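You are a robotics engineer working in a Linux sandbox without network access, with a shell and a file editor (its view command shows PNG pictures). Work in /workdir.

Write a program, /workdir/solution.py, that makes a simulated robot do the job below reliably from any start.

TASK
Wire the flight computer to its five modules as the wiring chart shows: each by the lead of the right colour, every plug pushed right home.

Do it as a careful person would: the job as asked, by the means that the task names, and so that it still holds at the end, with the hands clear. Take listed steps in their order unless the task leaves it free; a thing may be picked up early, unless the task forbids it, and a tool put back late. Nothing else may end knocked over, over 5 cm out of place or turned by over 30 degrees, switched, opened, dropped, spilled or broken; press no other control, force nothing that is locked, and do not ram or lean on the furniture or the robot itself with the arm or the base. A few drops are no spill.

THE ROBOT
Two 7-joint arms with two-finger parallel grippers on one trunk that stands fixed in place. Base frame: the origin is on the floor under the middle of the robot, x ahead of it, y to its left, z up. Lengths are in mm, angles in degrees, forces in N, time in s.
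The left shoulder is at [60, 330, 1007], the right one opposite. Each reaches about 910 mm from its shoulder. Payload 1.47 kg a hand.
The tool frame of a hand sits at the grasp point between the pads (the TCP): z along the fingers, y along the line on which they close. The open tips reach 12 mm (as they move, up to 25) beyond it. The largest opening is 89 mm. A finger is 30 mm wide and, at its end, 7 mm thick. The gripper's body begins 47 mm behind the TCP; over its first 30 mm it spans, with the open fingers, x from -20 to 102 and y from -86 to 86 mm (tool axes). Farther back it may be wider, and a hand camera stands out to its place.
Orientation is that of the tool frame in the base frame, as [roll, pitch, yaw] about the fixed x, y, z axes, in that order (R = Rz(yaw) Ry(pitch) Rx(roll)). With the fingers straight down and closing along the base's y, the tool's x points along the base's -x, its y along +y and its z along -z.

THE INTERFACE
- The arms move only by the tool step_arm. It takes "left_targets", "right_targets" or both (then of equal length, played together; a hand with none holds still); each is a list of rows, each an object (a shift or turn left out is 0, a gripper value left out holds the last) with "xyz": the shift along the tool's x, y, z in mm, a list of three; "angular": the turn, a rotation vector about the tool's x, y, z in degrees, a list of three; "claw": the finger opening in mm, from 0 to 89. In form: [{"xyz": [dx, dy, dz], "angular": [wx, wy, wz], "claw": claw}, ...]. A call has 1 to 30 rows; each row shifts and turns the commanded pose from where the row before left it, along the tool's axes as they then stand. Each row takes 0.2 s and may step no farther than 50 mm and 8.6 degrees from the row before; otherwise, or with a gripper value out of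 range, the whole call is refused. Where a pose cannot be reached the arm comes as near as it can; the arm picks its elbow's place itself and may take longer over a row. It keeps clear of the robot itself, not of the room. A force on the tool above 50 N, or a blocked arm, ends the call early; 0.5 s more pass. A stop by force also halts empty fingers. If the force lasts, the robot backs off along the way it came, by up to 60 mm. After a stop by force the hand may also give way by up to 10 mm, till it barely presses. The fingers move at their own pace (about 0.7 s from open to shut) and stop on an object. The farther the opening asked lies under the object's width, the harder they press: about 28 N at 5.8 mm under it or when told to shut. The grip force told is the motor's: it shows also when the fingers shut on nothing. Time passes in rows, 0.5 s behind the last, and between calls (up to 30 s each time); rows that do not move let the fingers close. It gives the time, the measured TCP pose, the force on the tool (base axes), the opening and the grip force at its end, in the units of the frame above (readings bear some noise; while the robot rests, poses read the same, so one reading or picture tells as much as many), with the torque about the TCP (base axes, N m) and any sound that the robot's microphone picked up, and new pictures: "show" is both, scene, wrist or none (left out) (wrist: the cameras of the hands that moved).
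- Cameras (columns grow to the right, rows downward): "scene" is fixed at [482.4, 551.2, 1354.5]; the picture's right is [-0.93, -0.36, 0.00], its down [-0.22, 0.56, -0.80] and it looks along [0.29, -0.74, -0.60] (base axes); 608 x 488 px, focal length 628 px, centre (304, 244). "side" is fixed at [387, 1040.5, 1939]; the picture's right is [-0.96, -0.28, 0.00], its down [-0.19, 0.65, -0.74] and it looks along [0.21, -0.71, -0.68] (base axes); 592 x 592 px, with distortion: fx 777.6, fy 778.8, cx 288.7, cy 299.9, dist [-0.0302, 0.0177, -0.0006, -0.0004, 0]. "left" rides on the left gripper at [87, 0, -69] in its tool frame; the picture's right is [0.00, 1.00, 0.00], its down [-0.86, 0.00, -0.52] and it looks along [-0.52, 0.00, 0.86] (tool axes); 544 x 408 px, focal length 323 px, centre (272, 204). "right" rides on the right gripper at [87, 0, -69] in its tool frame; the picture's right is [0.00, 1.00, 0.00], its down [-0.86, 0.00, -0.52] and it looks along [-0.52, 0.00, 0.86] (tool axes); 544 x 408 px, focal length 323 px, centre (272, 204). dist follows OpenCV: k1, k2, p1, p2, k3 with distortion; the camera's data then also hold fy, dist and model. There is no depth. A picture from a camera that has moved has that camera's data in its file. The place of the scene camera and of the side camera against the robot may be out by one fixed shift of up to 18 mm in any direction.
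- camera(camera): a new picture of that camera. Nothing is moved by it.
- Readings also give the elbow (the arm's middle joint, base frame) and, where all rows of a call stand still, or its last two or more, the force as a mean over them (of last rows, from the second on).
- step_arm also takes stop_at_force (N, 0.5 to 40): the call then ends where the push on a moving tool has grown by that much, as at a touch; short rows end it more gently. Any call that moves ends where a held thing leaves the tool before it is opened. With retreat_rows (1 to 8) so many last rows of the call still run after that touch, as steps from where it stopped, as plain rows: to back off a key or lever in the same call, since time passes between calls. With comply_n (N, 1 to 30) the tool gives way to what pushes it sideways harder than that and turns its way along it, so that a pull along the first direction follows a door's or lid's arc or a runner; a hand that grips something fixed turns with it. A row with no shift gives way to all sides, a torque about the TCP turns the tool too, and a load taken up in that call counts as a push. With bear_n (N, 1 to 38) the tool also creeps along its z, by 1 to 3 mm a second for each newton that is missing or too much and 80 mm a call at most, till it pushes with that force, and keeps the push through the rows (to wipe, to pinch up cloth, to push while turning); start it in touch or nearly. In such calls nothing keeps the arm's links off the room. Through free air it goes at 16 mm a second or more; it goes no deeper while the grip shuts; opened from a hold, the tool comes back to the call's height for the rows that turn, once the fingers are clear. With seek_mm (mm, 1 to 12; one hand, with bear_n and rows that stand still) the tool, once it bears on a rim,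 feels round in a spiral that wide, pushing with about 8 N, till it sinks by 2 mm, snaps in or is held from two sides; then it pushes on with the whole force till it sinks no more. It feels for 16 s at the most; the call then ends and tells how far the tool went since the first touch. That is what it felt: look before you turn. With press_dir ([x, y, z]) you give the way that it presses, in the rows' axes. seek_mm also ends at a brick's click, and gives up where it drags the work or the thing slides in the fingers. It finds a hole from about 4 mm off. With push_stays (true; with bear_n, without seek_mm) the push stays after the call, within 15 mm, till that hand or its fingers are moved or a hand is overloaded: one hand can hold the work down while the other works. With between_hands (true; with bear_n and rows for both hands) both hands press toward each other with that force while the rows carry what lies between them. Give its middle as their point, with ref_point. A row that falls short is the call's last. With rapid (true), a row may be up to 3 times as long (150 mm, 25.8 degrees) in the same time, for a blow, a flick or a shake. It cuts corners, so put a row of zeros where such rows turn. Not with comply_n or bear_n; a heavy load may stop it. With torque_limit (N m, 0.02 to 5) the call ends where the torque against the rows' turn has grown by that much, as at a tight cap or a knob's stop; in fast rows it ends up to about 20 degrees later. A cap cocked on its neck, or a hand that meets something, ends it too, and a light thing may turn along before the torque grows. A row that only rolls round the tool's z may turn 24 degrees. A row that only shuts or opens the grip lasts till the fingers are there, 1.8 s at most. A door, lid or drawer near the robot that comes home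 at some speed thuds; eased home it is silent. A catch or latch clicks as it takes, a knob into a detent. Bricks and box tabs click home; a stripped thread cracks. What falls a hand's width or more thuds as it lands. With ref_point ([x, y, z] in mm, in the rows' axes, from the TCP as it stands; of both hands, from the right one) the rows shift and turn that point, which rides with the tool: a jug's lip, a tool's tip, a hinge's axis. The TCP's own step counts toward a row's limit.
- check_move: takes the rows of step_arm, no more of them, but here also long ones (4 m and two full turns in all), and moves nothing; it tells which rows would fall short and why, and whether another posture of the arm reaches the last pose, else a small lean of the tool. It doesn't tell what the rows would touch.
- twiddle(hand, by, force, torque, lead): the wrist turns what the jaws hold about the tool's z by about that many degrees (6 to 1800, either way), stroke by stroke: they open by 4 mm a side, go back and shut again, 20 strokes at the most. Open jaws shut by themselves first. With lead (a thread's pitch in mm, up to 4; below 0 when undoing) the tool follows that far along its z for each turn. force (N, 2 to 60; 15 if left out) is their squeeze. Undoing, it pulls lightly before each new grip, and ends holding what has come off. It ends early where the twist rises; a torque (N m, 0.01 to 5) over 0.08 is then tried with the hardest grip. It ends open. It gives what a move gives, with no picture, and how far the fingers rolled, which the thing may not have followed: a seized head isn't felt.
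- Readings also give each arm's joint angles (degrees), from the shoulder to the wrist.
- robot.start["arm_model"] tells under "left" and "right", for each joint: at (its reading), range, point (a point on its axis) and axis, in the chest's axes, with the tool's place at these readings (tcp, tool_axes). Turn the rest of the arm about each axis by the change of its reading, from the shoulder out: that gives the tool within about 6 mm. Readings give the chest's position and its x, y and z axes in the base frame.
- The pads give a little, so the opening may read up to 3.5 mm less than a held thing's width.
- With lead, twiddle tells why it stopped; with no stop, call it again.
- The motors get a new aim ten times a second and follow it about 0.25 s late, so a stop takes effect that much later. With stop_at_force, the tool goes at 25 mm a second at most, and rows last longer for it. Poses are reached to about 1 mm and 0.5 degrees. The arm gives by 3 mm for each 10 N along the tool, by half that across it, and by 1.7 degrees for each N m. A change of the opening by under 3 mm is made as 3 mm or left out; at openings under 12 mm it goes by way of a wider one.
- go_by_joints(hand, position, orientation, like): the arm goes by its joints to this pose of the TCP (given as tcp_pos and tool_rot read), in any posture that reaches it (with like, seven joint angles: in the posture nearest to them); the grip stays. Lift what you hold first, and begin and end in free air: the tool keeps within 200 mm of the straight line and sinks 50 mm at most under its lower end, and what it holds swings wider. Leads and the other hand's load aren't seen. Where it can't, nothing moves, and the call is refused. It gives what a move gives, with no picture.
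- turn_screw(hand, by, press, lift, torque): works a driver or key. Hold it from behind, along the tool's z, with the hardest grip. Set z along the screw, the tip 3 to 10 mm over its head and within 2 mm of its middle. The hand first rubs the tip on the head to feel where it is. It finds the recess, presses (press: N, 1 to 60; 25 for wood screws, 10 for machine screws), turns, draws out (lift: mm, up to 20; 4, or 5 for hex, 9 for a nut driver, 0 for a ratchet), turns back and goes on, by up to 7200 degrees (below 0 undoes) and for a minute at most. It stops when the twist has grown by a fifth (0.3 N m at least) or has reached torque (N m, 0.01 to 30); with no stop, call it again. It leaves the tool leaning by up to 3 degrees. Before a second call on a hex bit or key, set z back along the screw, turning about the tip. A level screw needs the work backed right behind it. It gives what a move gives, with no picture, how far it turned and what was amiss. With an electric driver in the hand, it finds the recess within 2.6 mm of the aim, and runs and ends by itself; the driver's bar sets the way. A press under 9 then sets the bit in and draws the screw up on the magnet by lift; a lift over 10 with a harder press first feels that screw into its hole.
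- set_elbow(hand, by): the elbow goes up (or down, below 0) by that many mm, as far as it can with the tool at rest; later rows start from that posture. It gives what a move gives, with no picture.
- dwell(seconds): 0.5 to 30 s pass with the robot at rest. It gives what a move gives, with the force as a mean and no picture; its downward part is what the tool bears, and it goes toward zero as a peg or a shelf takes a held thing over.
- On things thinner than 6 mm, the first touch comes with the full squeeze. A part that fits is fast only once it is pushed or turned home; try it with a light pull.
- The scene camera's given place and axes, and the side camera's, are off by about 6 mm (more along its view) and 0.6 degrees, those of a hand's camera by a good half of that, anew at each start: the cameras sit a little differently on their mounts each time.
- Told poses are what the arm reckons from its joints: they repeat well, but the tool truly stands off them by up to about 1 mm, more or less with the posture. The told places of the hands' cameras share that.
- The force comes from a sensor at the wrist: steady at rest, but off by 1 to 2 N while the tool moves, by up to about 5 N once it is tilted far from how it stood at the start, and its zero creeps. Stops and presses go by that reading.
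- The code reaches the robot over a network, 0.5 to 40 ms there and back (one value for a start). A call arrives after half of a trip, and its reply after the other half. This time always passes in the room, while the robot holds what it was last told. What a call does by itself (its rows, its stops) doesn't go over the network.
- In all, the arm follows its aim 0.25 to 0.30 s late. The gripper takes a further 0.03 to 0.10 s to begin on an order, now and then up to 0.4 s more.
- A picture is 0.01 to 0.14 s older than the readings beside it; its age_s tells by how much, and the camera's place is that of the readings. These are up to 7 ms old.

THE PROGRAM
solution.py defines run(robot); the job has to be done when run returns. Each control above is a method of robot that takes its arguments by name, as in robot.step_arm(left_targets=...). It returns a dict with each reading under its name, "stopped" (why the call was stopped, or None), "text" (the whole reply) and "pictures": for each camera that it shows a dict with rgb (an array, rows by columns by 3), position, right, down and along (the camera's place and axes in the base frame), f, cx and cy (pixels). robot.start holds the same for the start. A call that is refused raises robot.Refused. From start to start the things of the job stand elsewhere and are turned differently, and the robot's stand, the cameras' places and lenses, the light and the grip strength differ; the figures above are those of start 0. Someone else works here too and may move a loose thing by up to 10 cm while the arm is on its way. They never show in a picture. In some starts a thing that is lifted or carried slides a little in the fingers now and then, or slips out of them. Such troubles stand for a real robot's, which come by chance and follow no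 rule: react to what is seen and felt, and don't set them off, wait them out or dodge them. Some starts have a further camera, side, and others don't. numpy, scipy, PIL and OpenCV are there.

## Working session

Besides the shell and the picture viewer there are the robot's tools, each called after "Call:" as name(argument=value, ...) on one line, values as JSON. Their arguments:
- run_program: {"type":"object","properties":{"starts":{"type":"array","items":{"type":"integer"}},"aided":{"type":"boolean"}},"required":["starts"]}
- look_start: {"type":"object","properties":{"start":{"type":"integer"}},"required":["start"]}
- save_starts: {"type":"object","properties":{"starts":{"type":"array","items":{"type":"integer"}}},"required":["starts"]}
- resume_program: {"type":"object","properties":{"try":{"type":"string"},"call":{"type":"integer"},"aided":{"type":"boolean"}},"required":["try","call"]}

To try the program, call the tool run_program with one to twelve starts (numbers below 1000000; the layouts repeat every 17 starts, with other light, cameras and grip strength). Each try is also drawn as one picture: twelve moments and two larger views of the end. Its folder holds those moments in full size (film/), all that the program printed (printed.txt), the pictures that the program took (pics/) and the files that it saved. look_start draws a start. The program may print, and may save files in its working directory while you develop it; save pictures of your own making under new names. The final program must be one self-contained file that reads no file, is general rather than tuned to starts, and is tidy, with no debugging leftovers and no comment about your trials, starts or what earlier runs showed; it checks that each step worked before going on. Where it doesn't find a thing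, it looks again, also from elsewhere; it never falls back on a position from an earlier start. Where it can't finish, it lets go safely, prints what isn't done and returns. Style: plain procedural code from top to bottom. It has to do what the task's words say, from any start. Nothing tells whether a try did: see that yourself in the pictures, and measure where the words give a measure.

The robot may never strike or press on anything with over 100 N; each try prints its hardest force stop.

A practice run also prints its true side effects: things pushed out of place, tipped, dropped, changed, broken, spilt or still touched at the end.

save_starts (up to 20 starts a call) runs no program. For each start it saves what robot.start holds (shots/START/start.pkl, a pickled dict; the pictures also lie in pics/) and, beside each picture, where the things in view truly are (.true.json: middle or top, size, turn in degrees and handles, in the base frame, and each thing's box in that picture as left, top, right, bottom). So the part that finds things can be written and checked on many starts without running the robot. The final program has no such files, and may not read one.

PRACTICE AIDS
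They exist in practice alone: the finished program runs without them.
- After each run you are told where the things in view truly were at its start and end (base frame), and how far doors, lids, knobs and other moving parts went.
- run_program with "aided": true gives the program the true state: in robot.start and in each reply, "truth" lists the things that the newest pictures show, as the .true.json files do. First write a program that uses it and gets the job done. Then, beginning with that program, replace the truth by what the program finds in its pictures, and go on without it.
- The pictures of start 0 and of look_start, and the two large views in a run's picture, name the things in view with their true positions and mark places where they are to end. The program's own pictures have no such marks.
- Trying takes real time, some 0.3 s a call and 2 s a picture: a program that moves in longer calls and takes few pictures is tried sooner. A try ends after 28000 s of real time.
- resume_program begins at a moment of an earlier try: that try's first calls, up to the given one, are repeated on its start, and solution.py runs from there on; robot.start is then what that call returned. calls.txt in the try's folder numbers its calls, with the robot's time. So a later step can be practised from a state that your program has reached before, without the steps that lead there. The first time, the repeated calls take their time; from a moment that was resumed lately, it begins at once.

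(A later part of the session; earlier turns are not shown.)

```bash
cd /workdir; ls src; wc -l src/*; cat build.sh
```

```text
a_base.py
b_arm.py
c_see.py
d_row.py
e_plug.py
f_hands.py
g_job.py
x_dev.py
x_e1.py
x_e2.py
x_e3.py
x_e4.py
x_e5.py
x_faults.py
x_survey.py
   76 src/a_base.py
  240 src/b_arm.py
  103 src/c_see.py
  179 src/d_row.py
  173 src/e_plug.py
  564 src/f_hands.py
  187 src/g_job.py
   47 src/x_dev.py
   32 src/x_e1.py
   25 src/x_e2.py
   12 src/x_e3.py
    6 src/x_e4.py
   25 src/x_e5.py
   26 src/x_faults.py
   26 src/x_survey.py
 1721 total
#!/bin/bash
cd /workdir
if [ $# -eq 0 ]; then cat src/[a-w]_*.py | grep -v '#DBG' > solution.py
else cat src/[a-w]_*.py $(for f in "$@"; do echo src/x_$f.py; done) > solution.py; fi
python -m pyflakes solution.py 2>/dev/null | head; true
```

```bash
cd /workdir; cat src/a_base.py src/b_arm.py
```

```text
"""Wire the flight computer to its five modules as the chart on the wall shows.

Lengths are in mm, angles in degrees. A pose is a point and a 3 x 3 matrix whose
columns are the axes. A plug's pose is the middle of its body, with z towards the cord.
"""
import itertools

import cv2
import numpy as np
from scipy import ndimage
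from scipy.spatial.transform import Rotation

X, Y, Z = np.eye(3)
HANDS = ("left", "right")
OTHER = {"left": "right", "right": "left"}
SIDE = {"left": 1, "right": -1}
UPRIGHT = np.diag([1.0, -1.0, -1.0])    # fingers down, camera on the far side
CAMERA = np.array([86.8, 0.0, -69.2])   # the hand camera in the tool frame
CAMERA_TILT = 31.1
FINGER_END = 24.5                       # how far the shut fingers reach beyond the TCP
BENCH_HEIGHT = 740.0                    # where the search for the bench top begins
MODULE_HEIGHT = 29.0
BENCH_DEPTH = 335.0                     # from the row of sockets to the wall
HANG = np.array([63.0, 0.0, -315.0])    # where a lead's free plug hangs, roughly, from the one that is held
CORD = 3.4                              # the thickness of a cord
SHIFTS = (0, 45, -45)                   # by how much the viewpoints are moved for a second and a third look
PARKED = np.array([0.0, 0, 0, 110, 0, 70, 0])       # an arm's joints, roughly, while it waits

# The kinds of plug: the body's measures (thin, wide, long) and the length of the metal tip.
KINDS = {"round": {"body": (12, 12, 27), "tip": 14}, "square": {"body": (13, 15.5, 27), "tip": 13},
         "flat": {"body": (10, 17, 27), "tip": 9}}
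MOUTHS = {(4.4, 4.4): "round", (6.4, 6.4): "round", (13, 9): "square", (13, 5.6): "flat"}

NOW = {}        # the newest readings
ARMS = {}       # the arms' geometry
BENCH = {}      # what has been measured of the bench
POPS = []       # the times at which a plug was heard to come out by accident
HELD = {}       # for each hand that holds a lead: what its grip is good for, the grip, and how the lead hangs


# ---------------------------------------------------------------- geometry

def unit(v):
    v = np.asarray(v, float)
    return v / np.linalg.norm(v, axis=-1, keepdims=True)


def turn(axis, degrees):
    return Rotation.from_rotvec(np.multiply.outer(degrees, unit(axis)), degrees=True).as_matrix()


def angle_between(R0, R1):
    return np.degrees(Rotation.from_matrix(R0.T @ R1).magnitude())


def frame(x, z):
    """Axes with this z, and with x as near to the given one as can be."""
    z = unit(z)
    y = unit(np.cross(z, x))
    return np.column_stack([np.cross(y, z), y, z])


def search(score, start, spread, rounds, count):
    """The parameters with the best score, by drawing ever closer round the best draws."""
    random = np.random.default_rng(0)
    middle, mix = np.array(start, float), np.diag(np.asarray(spread, float))
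    best, best_score = middle, -np.inf
    for _ in range(rounds):
        draws = middle + random.standard_normal((count, len(middle))) @ mix.T
        draws[0], draws[1] = middle, best
        scores = score(draws)
        order = np.argsort(-scores)[:max(count // 8, 12)]
        best, best_score, middle = draws[order[0]], scores[order[0]], draws[order].mean(0)
        mix = np.linalg.cholesky(0.8 * np.cov(draws[order].T) + 0.25 * mix @ mix.T)
    return best, best_score


# ---------------------------------------------------------------- the arms

# Balls that cover a hand from its knuckles to its flange: x, y, z in the tool frame, radius.
HAND_BALLS = np.array([
    [0, -30, -35, 18], [0, 30, -35, 18], [0, -45, -75, 28], [0, 45, -75, 28],
    [0, -35, -110, 32], [0, 35, -110, 32], [0, 0, -160, 42], [-42, -15, -108, 24],
    [-42, 15, -108, 24], [103, 0, -84, 24], [65, 0, -125, 14]], float)
SEEDS = np.array([[0, 25, 0, 100, q5, q6, q7] for q5, q6 in ((0, 60), (0, -60), (-100, 70), (100, 70))
                  for q7 in (-120, 0, 120)], float)


def load_arms(start):
    chest = np.array(start["chest position"], float)
    for hand in HANDS:
        model = start["arm_model"][hand]
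        u, _, vt = np.linalg.svd(np.array(model["tool_axes"], float).T)
        ARMS[hand] = {"at": np.array(model["at"], float), "range": np.array(model["range"], float),
                      "axis": unit(model["axis"]), "point": np.array(model["point"], float) + chest,
                      "tcp": np.array(model["tcp"], float) + chest, "axes": u @ vt}


def forward(hand, q):
    """Tool poses, joint points and joint axes for rows of joint angles."""
    arm, q = ARMS[hand], np.atleast_2d(q)
    R, shift = np.tile(np.eye(3), (len(q), 1, 1)), np.zeros((len(q), 3))
    points, axes = np.empty((2, len(q), 7, 3))
    for j, (point, axis) in enumerate(zip(arm["point"], arm["axis"])):
        points[:, j], axes[:, j] = R @ point + shift, R @ axis
        K, a = np.cross(np.eye(3), axis), np.radians(q[:, j] - arm["at"][j])[:, None, None]
        R = R @ (np.eye(3) + np.sin(a) * K + (1 - np.cos(a)) * (K @ K))
        shift = points[:, j] - R @ point
    return R @ arm["tcp"] + shift, R @ arm["axes"], points, axes


def inverse(hand, p, R, q, steps=36, stiffness=1.0):
    """Joint angles near the rows of q that reach the pose, and which of them do."""
    low, high = ARMS[hand]["range"].T
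    q = rest = np.array(np.atleast_2d(q), float)
    for step in range(steps):
        tcp, axes, points, joint_axes = forward(hand, q)
        twist = Rotation.from_matrix(R @ axes.transpose(0, 2, 1)).as_rotvec()
        error = np.hstack([(p - tcp) / 250, twist * stiffness])
        Jt = np.concatenate([np.cross(joint_axes, tcp[:, None] - points) / 250, joint_axes * stiffness], 2)
        J, settling = Jt.transpose(0, 2, 1), step >= steps - 8
        Ji = Jt @ np.linalg.inv(J @ Jt + (1e-4 if settling else 1e-2) * np.eye(6))
        change = (Ji @ error[..., None])[..., 0]
        if not settling:
            pull = np.radians(0.2 * (rest - q) + np.maximum(low + 35 - q, 0) - np.maximum(q - high + 35, 0))
            change += pull - (Ji @ J @ pull[..., None])[..., 0]
        change /= np.maximum(1, 2 * np.abs(change).max(1))[:, None]
        q = np.clip(q + np.degrees(change), low + 2, high - 2)
    return q, np.linalg.norm(error, axis=1) < 0.004


def balls(hand, q):
    """Middles and radii of balls that cover the hand, the wrist and the forearm."""
    tcp, R, points, _ = forward(hand, q)
    on_hand = tcp[:, None] + HAND_BALLS[:, :3] @ R.transpose(0, 2, 1)
    elbow, wrist, flange = points[:, 3], points[:, 5], tcp - 225 * R[:, :, 2]
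    on_arm = np.stack([flange, wrist, (elbow + 2 * wrist) / 3, (2 * elbow + wrist) / 3, elbow], 1)
    return np.concatenate([on_hand, on_arm], 1), np.r_[HAND_BALLS[:, 3], 50, 58, 55, 60, 65]


def room_gap(hand, q):
    """The least distance from the arm to the bench, the modules and the room round them."""
    middles, radii = balls(hand, q)
    if "top" not in BENCH:
        return np.full(len(middles), 100.0)
    x, y, z = middles.transpose(2, 0, 1)
    beside_row = np.maximum(np.abs(x - BENCH["row_x"] + 15) - 45, 0)
    beside_bench = np.maximum(BENCH["row_y"][1] + 70 - y, 0)
    gaps = [z - BENCH["table"], np.hypot(beside_row, np.maximum(z - BENCH["top"], 0)), BENCH["wall"] - x,
            y - BENCH["row_y"][0] + 250, np.hypot(beside_bench, np.maximum(z - BENCH["table"] - 70, 0))]
    return (np.min(gaps, 0) - radii).min(1)


def arm_gap(hand, q, other_q):
    """The least distance between this arm at each row of q and the other arm."""
    (mine, radii), (others, _) = balls(hand, q), balls(OTHER[hand], other_q)
    return (np.linalg.norm(mine[:, :, None] - others[:, None], axis=3) - radii[:, None] - radii).min((1, 2))


def postures(hand, poses, since=None, bend=42):
    """For each pose the easiest joint angles and what they cost; the cost is infinite out of reach."""
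    since = joints(hand) if since is None else since
    seeds = np.vstack([SEEDS, since])
    p, R = (np.repeat(np.array(part, float), len(seeds), 0) for part in zip(*poses))
    q, reached = inverse(hand, p, R, np.tile(seeds, (len(poses), 1)))
    low, high = ARMS[hand]["range"].T
    gap = room_gap(hand, q)
    cost = (np.maximum(35 - np.minimum(q - low, high - q), 0).sum(1) + 0.15 * np.abs(q[:, 2])
            + np.maximum(30 - np.abs(q[:, 5]), 0) + np.maximum(55 - q[:, 3], 0) + np.maximum(15 - gap, 0)
            + np.maximum(np.abs(q[:, 2:5]) - (45, 145, 110), 0).sum(1) + 0.08 * np.abs(q - since).sum(1))
    cost = np.where(reached & (gap > 2) & (q[:, 3] > bend), cost, np.inf).reshape(len(poses), -1)
    best = np.arange(len(poses)), cost.argmin(1)
    return q.reshape(len(poses), -1, 7)[best], cost[best]


# ---------------------------------------------------------------- moving

class Trouble(Exception):
    """A step did not work out."""


def call(robot, control, **arguments):
    reply = getattr(robot, control)(**arguments)
    NOW.update({key: value for key, value in reply.items() if key != "pictures"})
    if "pop" in reply["text"]:
        POPS.append(NOW["time"])
    return reply


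def pose(hand):
    return (np.array(NOW[hand + "_tcp_pos"], float),
            Rotation.from_euler("xyz", NOW[hand + "_tool_rot"], degrees=True).as_matrix())


def joints(hand):
    return np.array(NOW[hand + "_joint angles"], float)


def opening(hand):
    return NOW[hand + "_opening"]


def force(hand):
    return np.array(NOW[hand + "_contact_force"], float)


def step(robot, hand, rows, **options):
    return call(robot, "step_arm", **{hand + "_targets": rows}, **options)


def set_claw(robot, hand, width):
    step(robot, hand, [{"claw": float(width)}])


def slide_hands(robot, goals, pace=25, **options):
    """Move one tool or both along straight lines to these poses, by at most pace mm a row."""
    moves = {hand: (pose(hand)[1], p - pose(hand)[0], Rotation.from_matrix(pose(hand)[1].T @ R).as_rotvec(True))
             for hand, (p, R) in goals.items()}
    count = max(max(np.linalg.norm(shift) / pace, np.linalg.norm(twist) / 6) for _, shift, twist in moves.values())
    count = int(np.clip(np.ceil(count), 1, 30))
    for hand, (R, shift, twist) in moves.items():
        axes = R @ Rotation.from_rotvec(np.outer(np.arange(count) / count, twist), degrees=True).as_matrix()
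        options[hand + "_targets"] = [{"xyz": row.tolist(), "angular": (twist / count).tolist()}
                                      for row in shift / count @ axes]
    if call(robot, "step_arm", **options)["stopped"]:
        raise Trouble(f"a move was stopped: {NOW['stopped']}")


def slide(robot, hand, p, R=None, pace=25, **options):
    slide_hands(robot, {hand: (p, pose(hand)[1] if R is None else R)}, pace, **options)


def is_at(hand, tool, distance, angle):
    return np.linalg.norm(pose(hand)[0] - tool[0]) < distance and angle_between(pose(hand)[1], tool[1]) < angle


def advance(robot, hand, tool):
    """Move the last stretch to a pose and meet it closely; False where something is in the way."""
    free = force(hand)
    try:
        for _ in range(3):
            slide(robot, hand, *tool, stop_at_force=8)
            if is_at(hand, tool, 0.7, 0.6) or np.linalg.norm(force(hand) - free) > 4:
                break
    except Trouble:
        return False
    return is_at(hand, tool, 2.5, 2.5)


def outwards(hand, tool, lean):
    """The pose with its fingers pointing so many degrees further away from the shoulder."""
    return tool[0], turn(np.cross(tool[0] - ARMS[hand]["point"][0], Z), lean) @ tool[1]


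def leaning(hand, p, R, like):
    """The pose at p with the fingers pointing as much further outwards as it takes to reach it, and its posture."""
    for lean in range(0, 50, 7):
        q, reached = inverse(hand, *outwards(hand, (p, R), lean), like, 20)
        if reached[0] and q[0, 3] > 48:
            return *outwards(hand, (p, R), lean), q[0]
    raise Trouble(f"the {hand} hand cannot reach {np.round(p)}")


def route(hand, goal, stray):
    """Joint angles to pass through so that the TCP keeps near a straight line or an arch over it."""
    start = joints(hand)
    p0, p1 = forward(hand, [start, goal])[0]
    floor = min(10, *room_gap(hand, [start, goal])) - 1
    best, best_cost = None, np.inf
    for rise, legs in itertools.product((0, 50, 110), (1, 2, 3, 5)):
        share = np.linspace(0, 1, legs + 1)[:, None]
        line = p0 + share * (p1 - p0) + np.sin(np.pi * share) * rise * Z
        way = start + share * (goal - start)
        if legs > 1:
            way[1:-1] = inverse(hand, line[1:-1], forward(hand, way[1:-1])[1], way[1:-1], 8, 0.3)[0]
        path, wanted = (np.concatenate(np.linspace(v[:-1], v[1:], 8, axis=1)) for v in (way, line))
        strayed = np.linalg.norm(forward(hand, path)[0] - wanted, axis=1).max()
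        cost = (legs + rise / 40 + max(strayed - stray, 0) / 4 + max(floor - room_gap(hand, path).min(), 0) * 5
                + max(10 - arm_gap(hand, path, joints(OTHER[hand])).min(), 0) / 10
                + max(np.abs(np.diff(way, axis=0)).max() - 140, 0) / 10)
        if cost < best_cost:
            best, best_cost = way[1:], cost
        if best_cost < 2:
            break
    return best


def travel(robot, hand, p, R, like=None, stray=40):
    """Go by the joints to a pose in free air, in the posture nearest to like or else the easiest."""
    q, reached = (None, [False]) if like is None else inverse(hand, p, R, like, 14)
    if not reached[0] and hand not in HELD:
        q, cost = postures(hand, [(p, R)], bend=15)
        reached = np.isfinite(cost)
    if not reached[0]:
        raise Trouble(f"the {hand} hand cannot reach {np.round(p)}")
    way = route(hand, q[0], stray)
    points, axes = forward(hand, way)[:2]
    points[-1], axes[-1] = p, R
    for point, tool, angles in zip(points, axes, way):
        try:
            call(robot, "go_by_joints", hand=hand, position=point.tolist(), like=angles.tolist(),
                 orientation=Rotation.from_matrix(tool).as_euler("xyz", degrees=True).tolist())
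        except robot.Refused as refusal:
            print(f'   !! refused {hand} {pose(hand)[0]} {joints(hand).round()} -> {point} {angles.round()} other {pose(OTHER[hand])[0]} gap {arm_gap(hand, np.linspace(joints(hand), angles, 8), joints(OTHER[hand])).round()} {refusal}')  #DBG
            slide(robot, hand, point, tool)
        if NOW["stopped"]:
            raise Trouble(f"a move was stopped: {NOW['stopped']}")
    if not is_at(hand, (p, R), 10, 10):
        raise Trouble(f"the {hand} hand did not get to {np.round(p)}")


def viewpoint(eye, pitch, yaw=0.0):
    """The tool pose that puts the camera at eye, looking pitch degrees ahead of straight down."""
    R = turn(Z, yaw) @ turn(Y, -pitch - CAMERA_TILT) @ UPRIGHT
    return np.asarray(eye, float) - R @ CAMERA, R
```

```bash
cd /workdir; cat src/f_hands.py | sed -n 1,300p
```

```text
# ---------------------------------------------------------------- gripping

# A grip is three numbers: how far the fingers' middle lies behind the middle of the plug's body,
# how far the hand leans towards the cord, and how far the TCP stays short of the plug's axis.
# A plug is plugged in with the "rear" grip, across its thin side. It is held out to be taken
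# that way with the "front" grip, across its wide side. Any other grip only serves to "carry" it.
GRIPS = {"front": (-19.5, 8.0, 14.0), "rear": (15.5, 21.0, 14.0)}
PICKS = [("front", -19.5, 0), ("front", -18.5, -12), ("front", -19.5, 12),
         ("carry", 0, 0), ("carry", -12, 0), ("carry", 12, 0), ("carry", 3, -15), ("carry", -3, 15),
         ("carry", 6, -30), ("carry", -6, 30)]


def grip_pose(plug, grip):
    """The tool pose for a grip that comes in along the x axis of the plug's pose."""
    (middle, axes), (behind, lean, depth) = plug, grip
    R = frame(axes[:, 2], axes @ turn(Y, lean) @ X)
    return middle + behind * axes[:, 2] - depth * R[:, 2], R


def gripped_plug(tool, grip):
    """The pose of the plug that a tool holds with this grip, or with each of several."""
    behind, lean, depth = np.moveaxis(np.array(grip, float)[..., None], -2, 0)
    axes = tool[1] @ turn(Y, lean[..., 0]) @ frame(Z, X)
    return tool[0] + depth * tool[1][:, 2] - behind * axes[..., 2], axes


def backed_off(tool, distance):
    return tool[0] - distance * tool[1][:, 2], tool[1]


def finger_points(tool, sides, backs, length=15):
    """Points across both fingers, so far from the middle line and so far back from their ends."""
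    local = [[(x, side * y, FINGER_END - back) for x in np.linspace(-length, length, 13)
              for y in sides for side in (-1, 1)] for back in backs]
    return tool[0] + np.array(local) @ tool[1].T


def headroom(tool, gap):
    """How far the hand, opened to this gap, stays above the bench and what is fixed on it."""
    rim = HAND_BALLS[:, None, :3] + HAND_BALLS[:, None, 3:] * np.vstack([np.eye(3), -np.eye(3)])
    points = np.vstack([*finger_points(tool, (4, gap / 2 + 7), (0, 15)), *(tool[0] + rim @ tool[1].T)])
    return (points[:, 2] - ground(points)).min()


def rise(robot, hand, height=170):
    """Lift the hand straight up until it is above the cords."""
    if pose(hand)[0][2] < BENCH["top"] + height - 10:
        slide(robot, hand, np.array([*pose(hand)[0][:2], BENCH["top"] + height]))


def park(robot, hand):
    place = np.array([420, SIDE[hand] * 380, BENCH_HEIGHT + 310])
    if np.linalg.norm(pose(hand)[0] - place) > 20:
        travel(robot, hand, place, UPRIGHT, like=PARKED, stray=80)


def let_go(robot, hand):
    HELD.pop(hand, None)
    set_claw(robot, hand, max(opening(hand), 24 + opening(hand) / 3))
    slide(robot, hand, *backed_off(pose(hand), 70))


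def shut_on(robot, hand, use, grip):
    set_claw(robot, hand, 0)
    if opening(hand) < (2 if use == "carry" else 7):
        raise Trouble(f"the {hand} hand missed the lead")
    HELD[hand] = {"use": use, "grip": grip, "hangs": (HANG, np.eye(3)), "felt": False}


def check_holds(lead):
    """Tell from the fingers' opening whether each hand still holds its plug, and holds it squarely."""
    for hand, hold in list(HELD.items()):
        if opening(hand) < 2:
            print(f"The {lead['colour']} lead has slipped out of the {hand} hand.")
            del HELD[hand]
        elif hold["use"] in GRIPS and not -1.2 < opening(hand) - lead["body"][hold["use"] == "front"] < 1.0:
            print(f'   !! askew {hand} {hold["use"]} {opening(hand)}')  #DBG
            hold["use"] = "carry"


def holds(hand):
    return HELD[hand]["use"] if hand in HELD else None


def confirm_hold(lead, hand):
    use = holds(hand)
    check_holds(lead)
    if holds(hand) != use:
        raise Trouble(f"the plug has shifted in the {hand} hand")


def held_out(hand, place, yaw, slope):
    """The pose of a plug that this hand holds at a place, its cord rising towards the other hand's side."""
    return np.asarray(place, float), turn(Z, -SIDE[hand] * yaw) @ turn(Y, -slope) @ frame(-Z, X)


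def best_for_both(hand, options):
    """Of options (cost, this hand's pose, the other hand's pose), the best one's poses and postures."""
    costs, mine, others = zip(*options)
    (q, effort), (other_q, other_effort) = postures(hand, mine, PARKED), postures(OTHER[hand], others, PARKED)
    costs = costs + effort + other_effort + 3 * np.maximum(-arm_gap(hand, q, other_q), 0)
    best = costs.argmin()
    if not np.isfinite(costs[best]):
        raise Trouble("there is no place that both hands reach")
    print(f'   both #{best} cost {costs[best]:.0f} {hand} {mine[best][0]} {q[best].round()} other {others[best][0]} {other_q[best].round()}')  #DBG
    return mine[best], q[best], others[best], other_q[best]


# ---------------------------------------------------------------- picking a lead up

def ways_to_pick(lead, plugs, cords, views):
    """Grips that suit the lead's plugs, or pieces of its cord: cost, use, grip, pose, and the width to be held."""
    for rank, (middle, axes) in enumerate(sorted(plugs, key=lambda plug: -SIDE[lead["helper"]] * plug[0][1])):
        behind_plug = middle * (1, 1, 0) + plan_grid(np.arange(48.0, 61, 3), np.arange(-9.0, 10), 0) @ frame(axes[:, 2], Z).T
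        kinked = 1 - clutter(views, behind_plug + (BENCH["table"] + 2) * Z, (lead["colour"],)).any(1).mean()
        print(f'   kinked {kinked:.1f}')  #DBG
        for (use, behind, lean), swing in itertools.product(PICKS, (0, -8, 8, *range(30, 331, 30))):
            plug = middle, frame(-Z + 0.05 * X, axes[:, 2]) @ turn(Z, swing)
            roll = np.degrees(np.arccos(min(abs(axes[:, 0] @ plug[1][:, 0]), 1)))
            askew = min(roll, 90 - roll) if lead["kind"] == "round" or use == "carry" else roll
            cost = 0.6 * askew + (40 + 20 * rank + abs(behind) if use == "carry" else -45 * kinked)     # let the straight end hang
            yield cost, use, (behind, lean), plug, lead["body"][1]
    for cord, lean in itertools.product(cords, (0, -10, -20)):
        yield 45, "carry", (0, lean), cord, CORD


def choose_pick(lead, plugs, cords, views):
    """The best way to take the lead: hand, use, grip, the pose of what is gripped, its width, the arm's posture."""
    options = {hand: [] for hand in HANDS}
    for cost, use, (behind, lean), plug, width in ways_to_pick(lead, plugs, cords, views):
        tool = grip_pose(plug, (behind, lean, 14))
        depths = (depth for depth in np.arange(14, 30 if width == CORD else 23.6, 0.5)
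                  if headroom(backed_off(tool, depth - 14), width + 14) > 1.2)
        depth = next(depths, None) if tool[1][2, 2] < -0.25 else None
        if depth is not None:
            tool = backed_off(tool, depth - 14)
            fingers = finger_points(tool, width / 2 + np.arange(4, 17, 2), (2, 5, 8, 12, 16, 20), 18)
            blocked = clutter(views + lead["overview"], fingers).mean(1)
            again = sum(np.exp(-(np.linalg.norm(tool[0] - place) / 25) ** 2) for place in lead["tried"])
            cost += (80 * np.tanh(40 * blocked[:3].max()) + 300 * blocked.max() + 15 * (1 + tool[1][2, 2])
                     + 5 * np.clip(depth - 20.5, 0, 4) + 0.4 * abs(lean) + 70 * again)
            for hand in HANDS if use == "carry" else [lead["helper"]]:
                options[hand].append((cost + 25 * (hand != lead["helper"]), tool, (hand, use, (behind, lean, depth), plug, width)))
    best, best_cost = None, np.inf
    for hand in HANDS:
        cheapest = sorted(options[hand], key=lambda option: option[0])[:100]
        qs, efforts = postures(hand, [tool for _, tool, _ in cheapest], PARKED) if cheapest else ([], [])
        for (cost, tool, choice), q, effort in zip(cheapest, qs, efforts):
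            if cost + 0.3 * effort < best_cost and inverse(hand, *backed_off(tool, 60), q, 14)[1][0]:
                best, best_cost = (*choice, q), cost + 0.3 * effort
    if best is None:
        raise Trouble("the lead cannot be reached")
    print(f'   choice {best[0]} {best[1]} {np.array(best[2])} at {best[3][0]} width {best[4]} cost {best_cost:.0f} way {best[3][1][:, 0].round(2).tolist()} q {best[5].round()}')  #DBG
    return best


def look_again(robot, hand, lead, views, plug):
    """One more picture from just before the plug; its pose, if it is still where it was."""
    views = views + [snapshot(robot, hand)] * 2
    scores = [colour_score(view, lead["colour"]) for view in views]
    middle, axes, _ = refine_plug(views, scores, lead, *plug, (1, 3, 15), 0.9)
    print(f'   relook {middle - plug[0]} tail {axes[:, 2].round(2).tolist()} share {shown_share(views[-1:], scores[-1:], lead, middle, axes):.2f}', truth_error(lead, middle, axes))  #DBG
    if shown_share(views[-1:], scores[-1:], lead, middle, axes) < 0.4:
        raise Trouble("the plug is no longer where it was")
    return middle, frame(plug[1][:, 0], axes[:, 2])


def pick_up(robot, lead, plugs, cords, views):
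    """Take the lead off the bench, by a plug if that can be done."""
    hand, use, grip, plug, width, q = choose_pick(lead, plugs, cords, views)
    tool = grip_pose(plug, grip)
    lead["tried"].append(tool[0])
    park(robot, OTHER[hand])
    set_claw(robot, hand, width + 14)
    hover, R = backed_off(tool, 22)
    # Coming in from behind pushes aside the leads that are plugged in and arch over the bench.
    beyond = hover + bool(BENCH["spans"]) * np.interp(hover[0] - BENCH["row_x"], (25, 30, 90, 160), (0, 70, 70, 0)) * X
    travel(robot, hand, *leaning(hand, beyond + 130 * Z, R, q))
    slide(robot, hand, *leaning(hand, beyond, R, q)[:2])
    slide(robot, hand, hover, R, pace=12)
    tool = grip_pose(plug if width == CORD else look_again(robot, hand, lead, views, plug), grip)
    short = next(d for d in np.arange(-1.5, 200, 0.25) if headroom(backed_off(tool, d), opening(hand)) > 1.2)
    tool = backed_off(tool, short)
    if short > 4 or not (advance(robot, hand, tool) or is_at(hand, tool, 3.5, 3)):
        print(f'   short {short} off {pose(hand)[0] - tool[0]} F {force(hand)}')  #DBG
        raise Trouble("there is no room for the fingers")
    if width == CORD:
        step(robot, hand, [{"xyz": [0, 0, 0.8]}] * 4, stop_at_force=3)
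    shut_on(robot, hand, use, (*grip[:2], grip[2] + short))
    print(f'   shut {opening(hand)} F {force(hand)}')  #DBG
    slide(robot, hand, *leaning(hand, pose(hand)[0] + 130 * Z, tool[1], q)[:2])
    in_hand(robot, hand, lead)  #DBG
    lead["tried"].clear()


def lift_lead(robot, hand, tool, q):
    """Draw the lead up off the bench, and take the hand to a pose high above it without setting it swinging."""
    for share in (0.8, 0.6, 0.4, 0.2, 0):
        above = tool[0] + share * np.minimum(pose(hand)[0] - tool[0], (50, np.inf, 0)) * (1, 1, 0.1)
        posture, reached = inverse(hand, above, tool[1], q, 20)
        if reached[0] and posture[0, 3] > 45:
            break
    travel(robot, hand, above, tool[1], like=posture[0])
    slide(robot, hand, *tool, pace=10)


def free_places(hand, lead):
    """Where this hand may put its end of the lead down so that the cord trails behind it: cost, place and axes."""
    (middle, held), (right_end, left_end) = gripped_plug(pose(hand), HELD[hand]["grip"]), BENCH["row_y"]
    heading = frame(held[:, 2], Z)[:, 0]
    patch = np.concatenate([plan_grid(np.arange(-50, 31, 3), np.arange(-42, 43, 3), z) for z in (3, 10, 30, 55, 80)])
    weights = np.exp(-((patch[..., 0] + 12) / 35) ** 2 - (patch[..., 1] / 28) ** 2 - patch[..., 2] / 70)
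    for x, y, yaw in itertools.product((90, 115, 140, 165), range(-400, 300, 20), range(-90, 91, 30)):
        if right_end < y < left_end - 20 and min(SIDE[hand] * y, SIDE[lead["helper"]] * y) > -110:
            place, axes = held_out(hand, (BENCH["row_x"] + x, y, BENCH["table"]), yaw, 0)
            crowd = np.average(clutter(lead["overview"], place + patch @ frame(axes[:, 2], Z).T), weights=weights)
            arches = sum(np.exp(-((y - np.mean(ys)) / 90) ** 2 - (x / 150) ** 4) for ys in BENCH["spans"])
            _, aside, drawn = (middle + 120 * heading - place) @ axes
            trailing = abs(aside) / 3 + abs(drawn - 170) / 5 - 60 * heading @ axes[:, 2]
            yield 1000 * crowd + 40 * arches + trailing, place, axes


def plan_laying(hand, lead):
    """The pose and the posture in which to let the lead go, and the place where its end comes to lie."""
    helper, options = lead["helper"], []
    on_edge = opening(hand) > 7 and abs(opening(hand) - lead["body"][1]) > 1.2      # then it is rolled over
    grip = (60, *HELD[hand]["grip"][1:]) if opening(hand) < 7 else HELD[hand]["grip"]
    for (cost, place, axes), swing in itertools.product(free_places(hand, lead), (45, -45) if on_edge else (0,)):
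        low = outwards(hand, grip_pose((place + 24 * Z, axes @ turn(Z, swing)), grip), 8)
        pick = outwards(helper, grip_pose((place + (20, -20 * SIDE[helper], 6), axes), (-19.5, 0, 20)), 8)
        options.append((cost, low, pick, place))
    costs, lows, picks, places = zip(*options)
    qs, efforts = postures(hand, lows, PARKED)
    costs = costs + 0.3 * (efforts + postures(helper, picks, PARKED)[1])
    best = costs.argmin()
    print(f'   lay {hand} from {pose(hand)[0]} {pose(hand)[1][:, 0]} to {lows[best][0]} {lows[best][1][:, 0]} cost {costs[best]:.0f} finite {np.isfinite(costs).sum()} q {qs[best].round()}')  #DBG
    if not np.isfinite(costs[best]):
        HELD[hand]["use"] = "lost"
        raise Trouble("there is no place to lay the lead down")
    return lows[best], qs[best], places[best]


def lay_down(robot, hand, lead):
    """Put the held end of the lead on a free place of the bench where the helping hand can pick it up well."""
    low, q, place = plan_laying(hand, lead)
    park(robot, OTHER[hand])
    if pose(hand)[0][2] > BENCH["top"] + 300:       # the end that hangs is to land behind the sockets
        slide(robot, hand, pose(hand)[0] + (70, 0, -130), pace=12)
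    travel(robot, hand, *leaning(hand, low[0] + 90 * Z, low[1], q), stray=30)
    advance(robot, hand, low)
    if holds(hand) == "failed":       # the other end may serve better
        lead["tried"].append(place)
    let_go(robot, hand)
    rise(robot, hand)


# ---------------------------------------------------------------- from hand to hand

def ways_in(lead, axes):
    """The directions from which a plug that is turned like these axes can be given the rear grip."""
    return [axes @ turn(Z, angle) @ Y for angle in range(0, 360, 90 if lead["kind"] == "round" else 180)]


def awkwardness(way):
    """How much too steep or too flat a hand must stand to come in this way; the camera would push the cord aside."""
    return max(-way[2] - 0.12, way[2] - 0.3, 0)


def plan_hang(lead):
    """Where the lead is held up so that its free plug can be taken: both hands' poses and postures."""
    hand, options = lead["helper"], []
    wish, (offset, axes) = lead["sockets"][0]["at"][1] + SIDE[hand] * 170, HELD[hand]["hangs"]
    for y, yaw, height in itertools.product(wish + np.arange(-40, 81, 40), range(-25, 96, 20), (150, 180)):
        hanging, heading = np.array([BENCH["row_x"] + 75, y, BENCH["top"] + height]), turn(Z, -SIDE[hand] * yaw)
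        tool = grip_pose(held_out(hand, hanging - heading @ offset, yaw, 55), HELD[hand]["grip"])
        for way in ways_in(lead, heading @ axes):
            if way[0] > 0.4 and SIDE[hand] * way[1] > -0.2:
                cost = (abs(y - wish) / 8 + abs(yaw - 75) / 3 + height / 6 + 30 * (1 - way[0])
                        + 40 * max(way @ heading[:, 0], 0) + 1000 * awkwardness(way))
                options.append((cost, tool, grip_pose((hanging, frame(way, Z)), GRIPS["rear"])))
    return best_for_both(hand, options)


def still_picture(robot, hand, lead):
    """A picture taken once the hanging plug has stopped swinging."""
    view = snapshot(robot, hand)
    for _ in range(25):
        call(robot, "dwell", seconds=1.0)
        before, view = view, snapshot(robot, hand)
        moved = np.abs(colour_score(view, lead["colour"]) - colour_score(before, lead["colour"])) > 1.3
        print(f'   moved {moved.sum()}')  #DBG
        if moved.sum() < 40:
            break
    return view


def inspect_hanging(robot, lead):
    """Hold the lead up and look at its free plug: the pictures, the plug's pose, the planned grip and its posture."""
```

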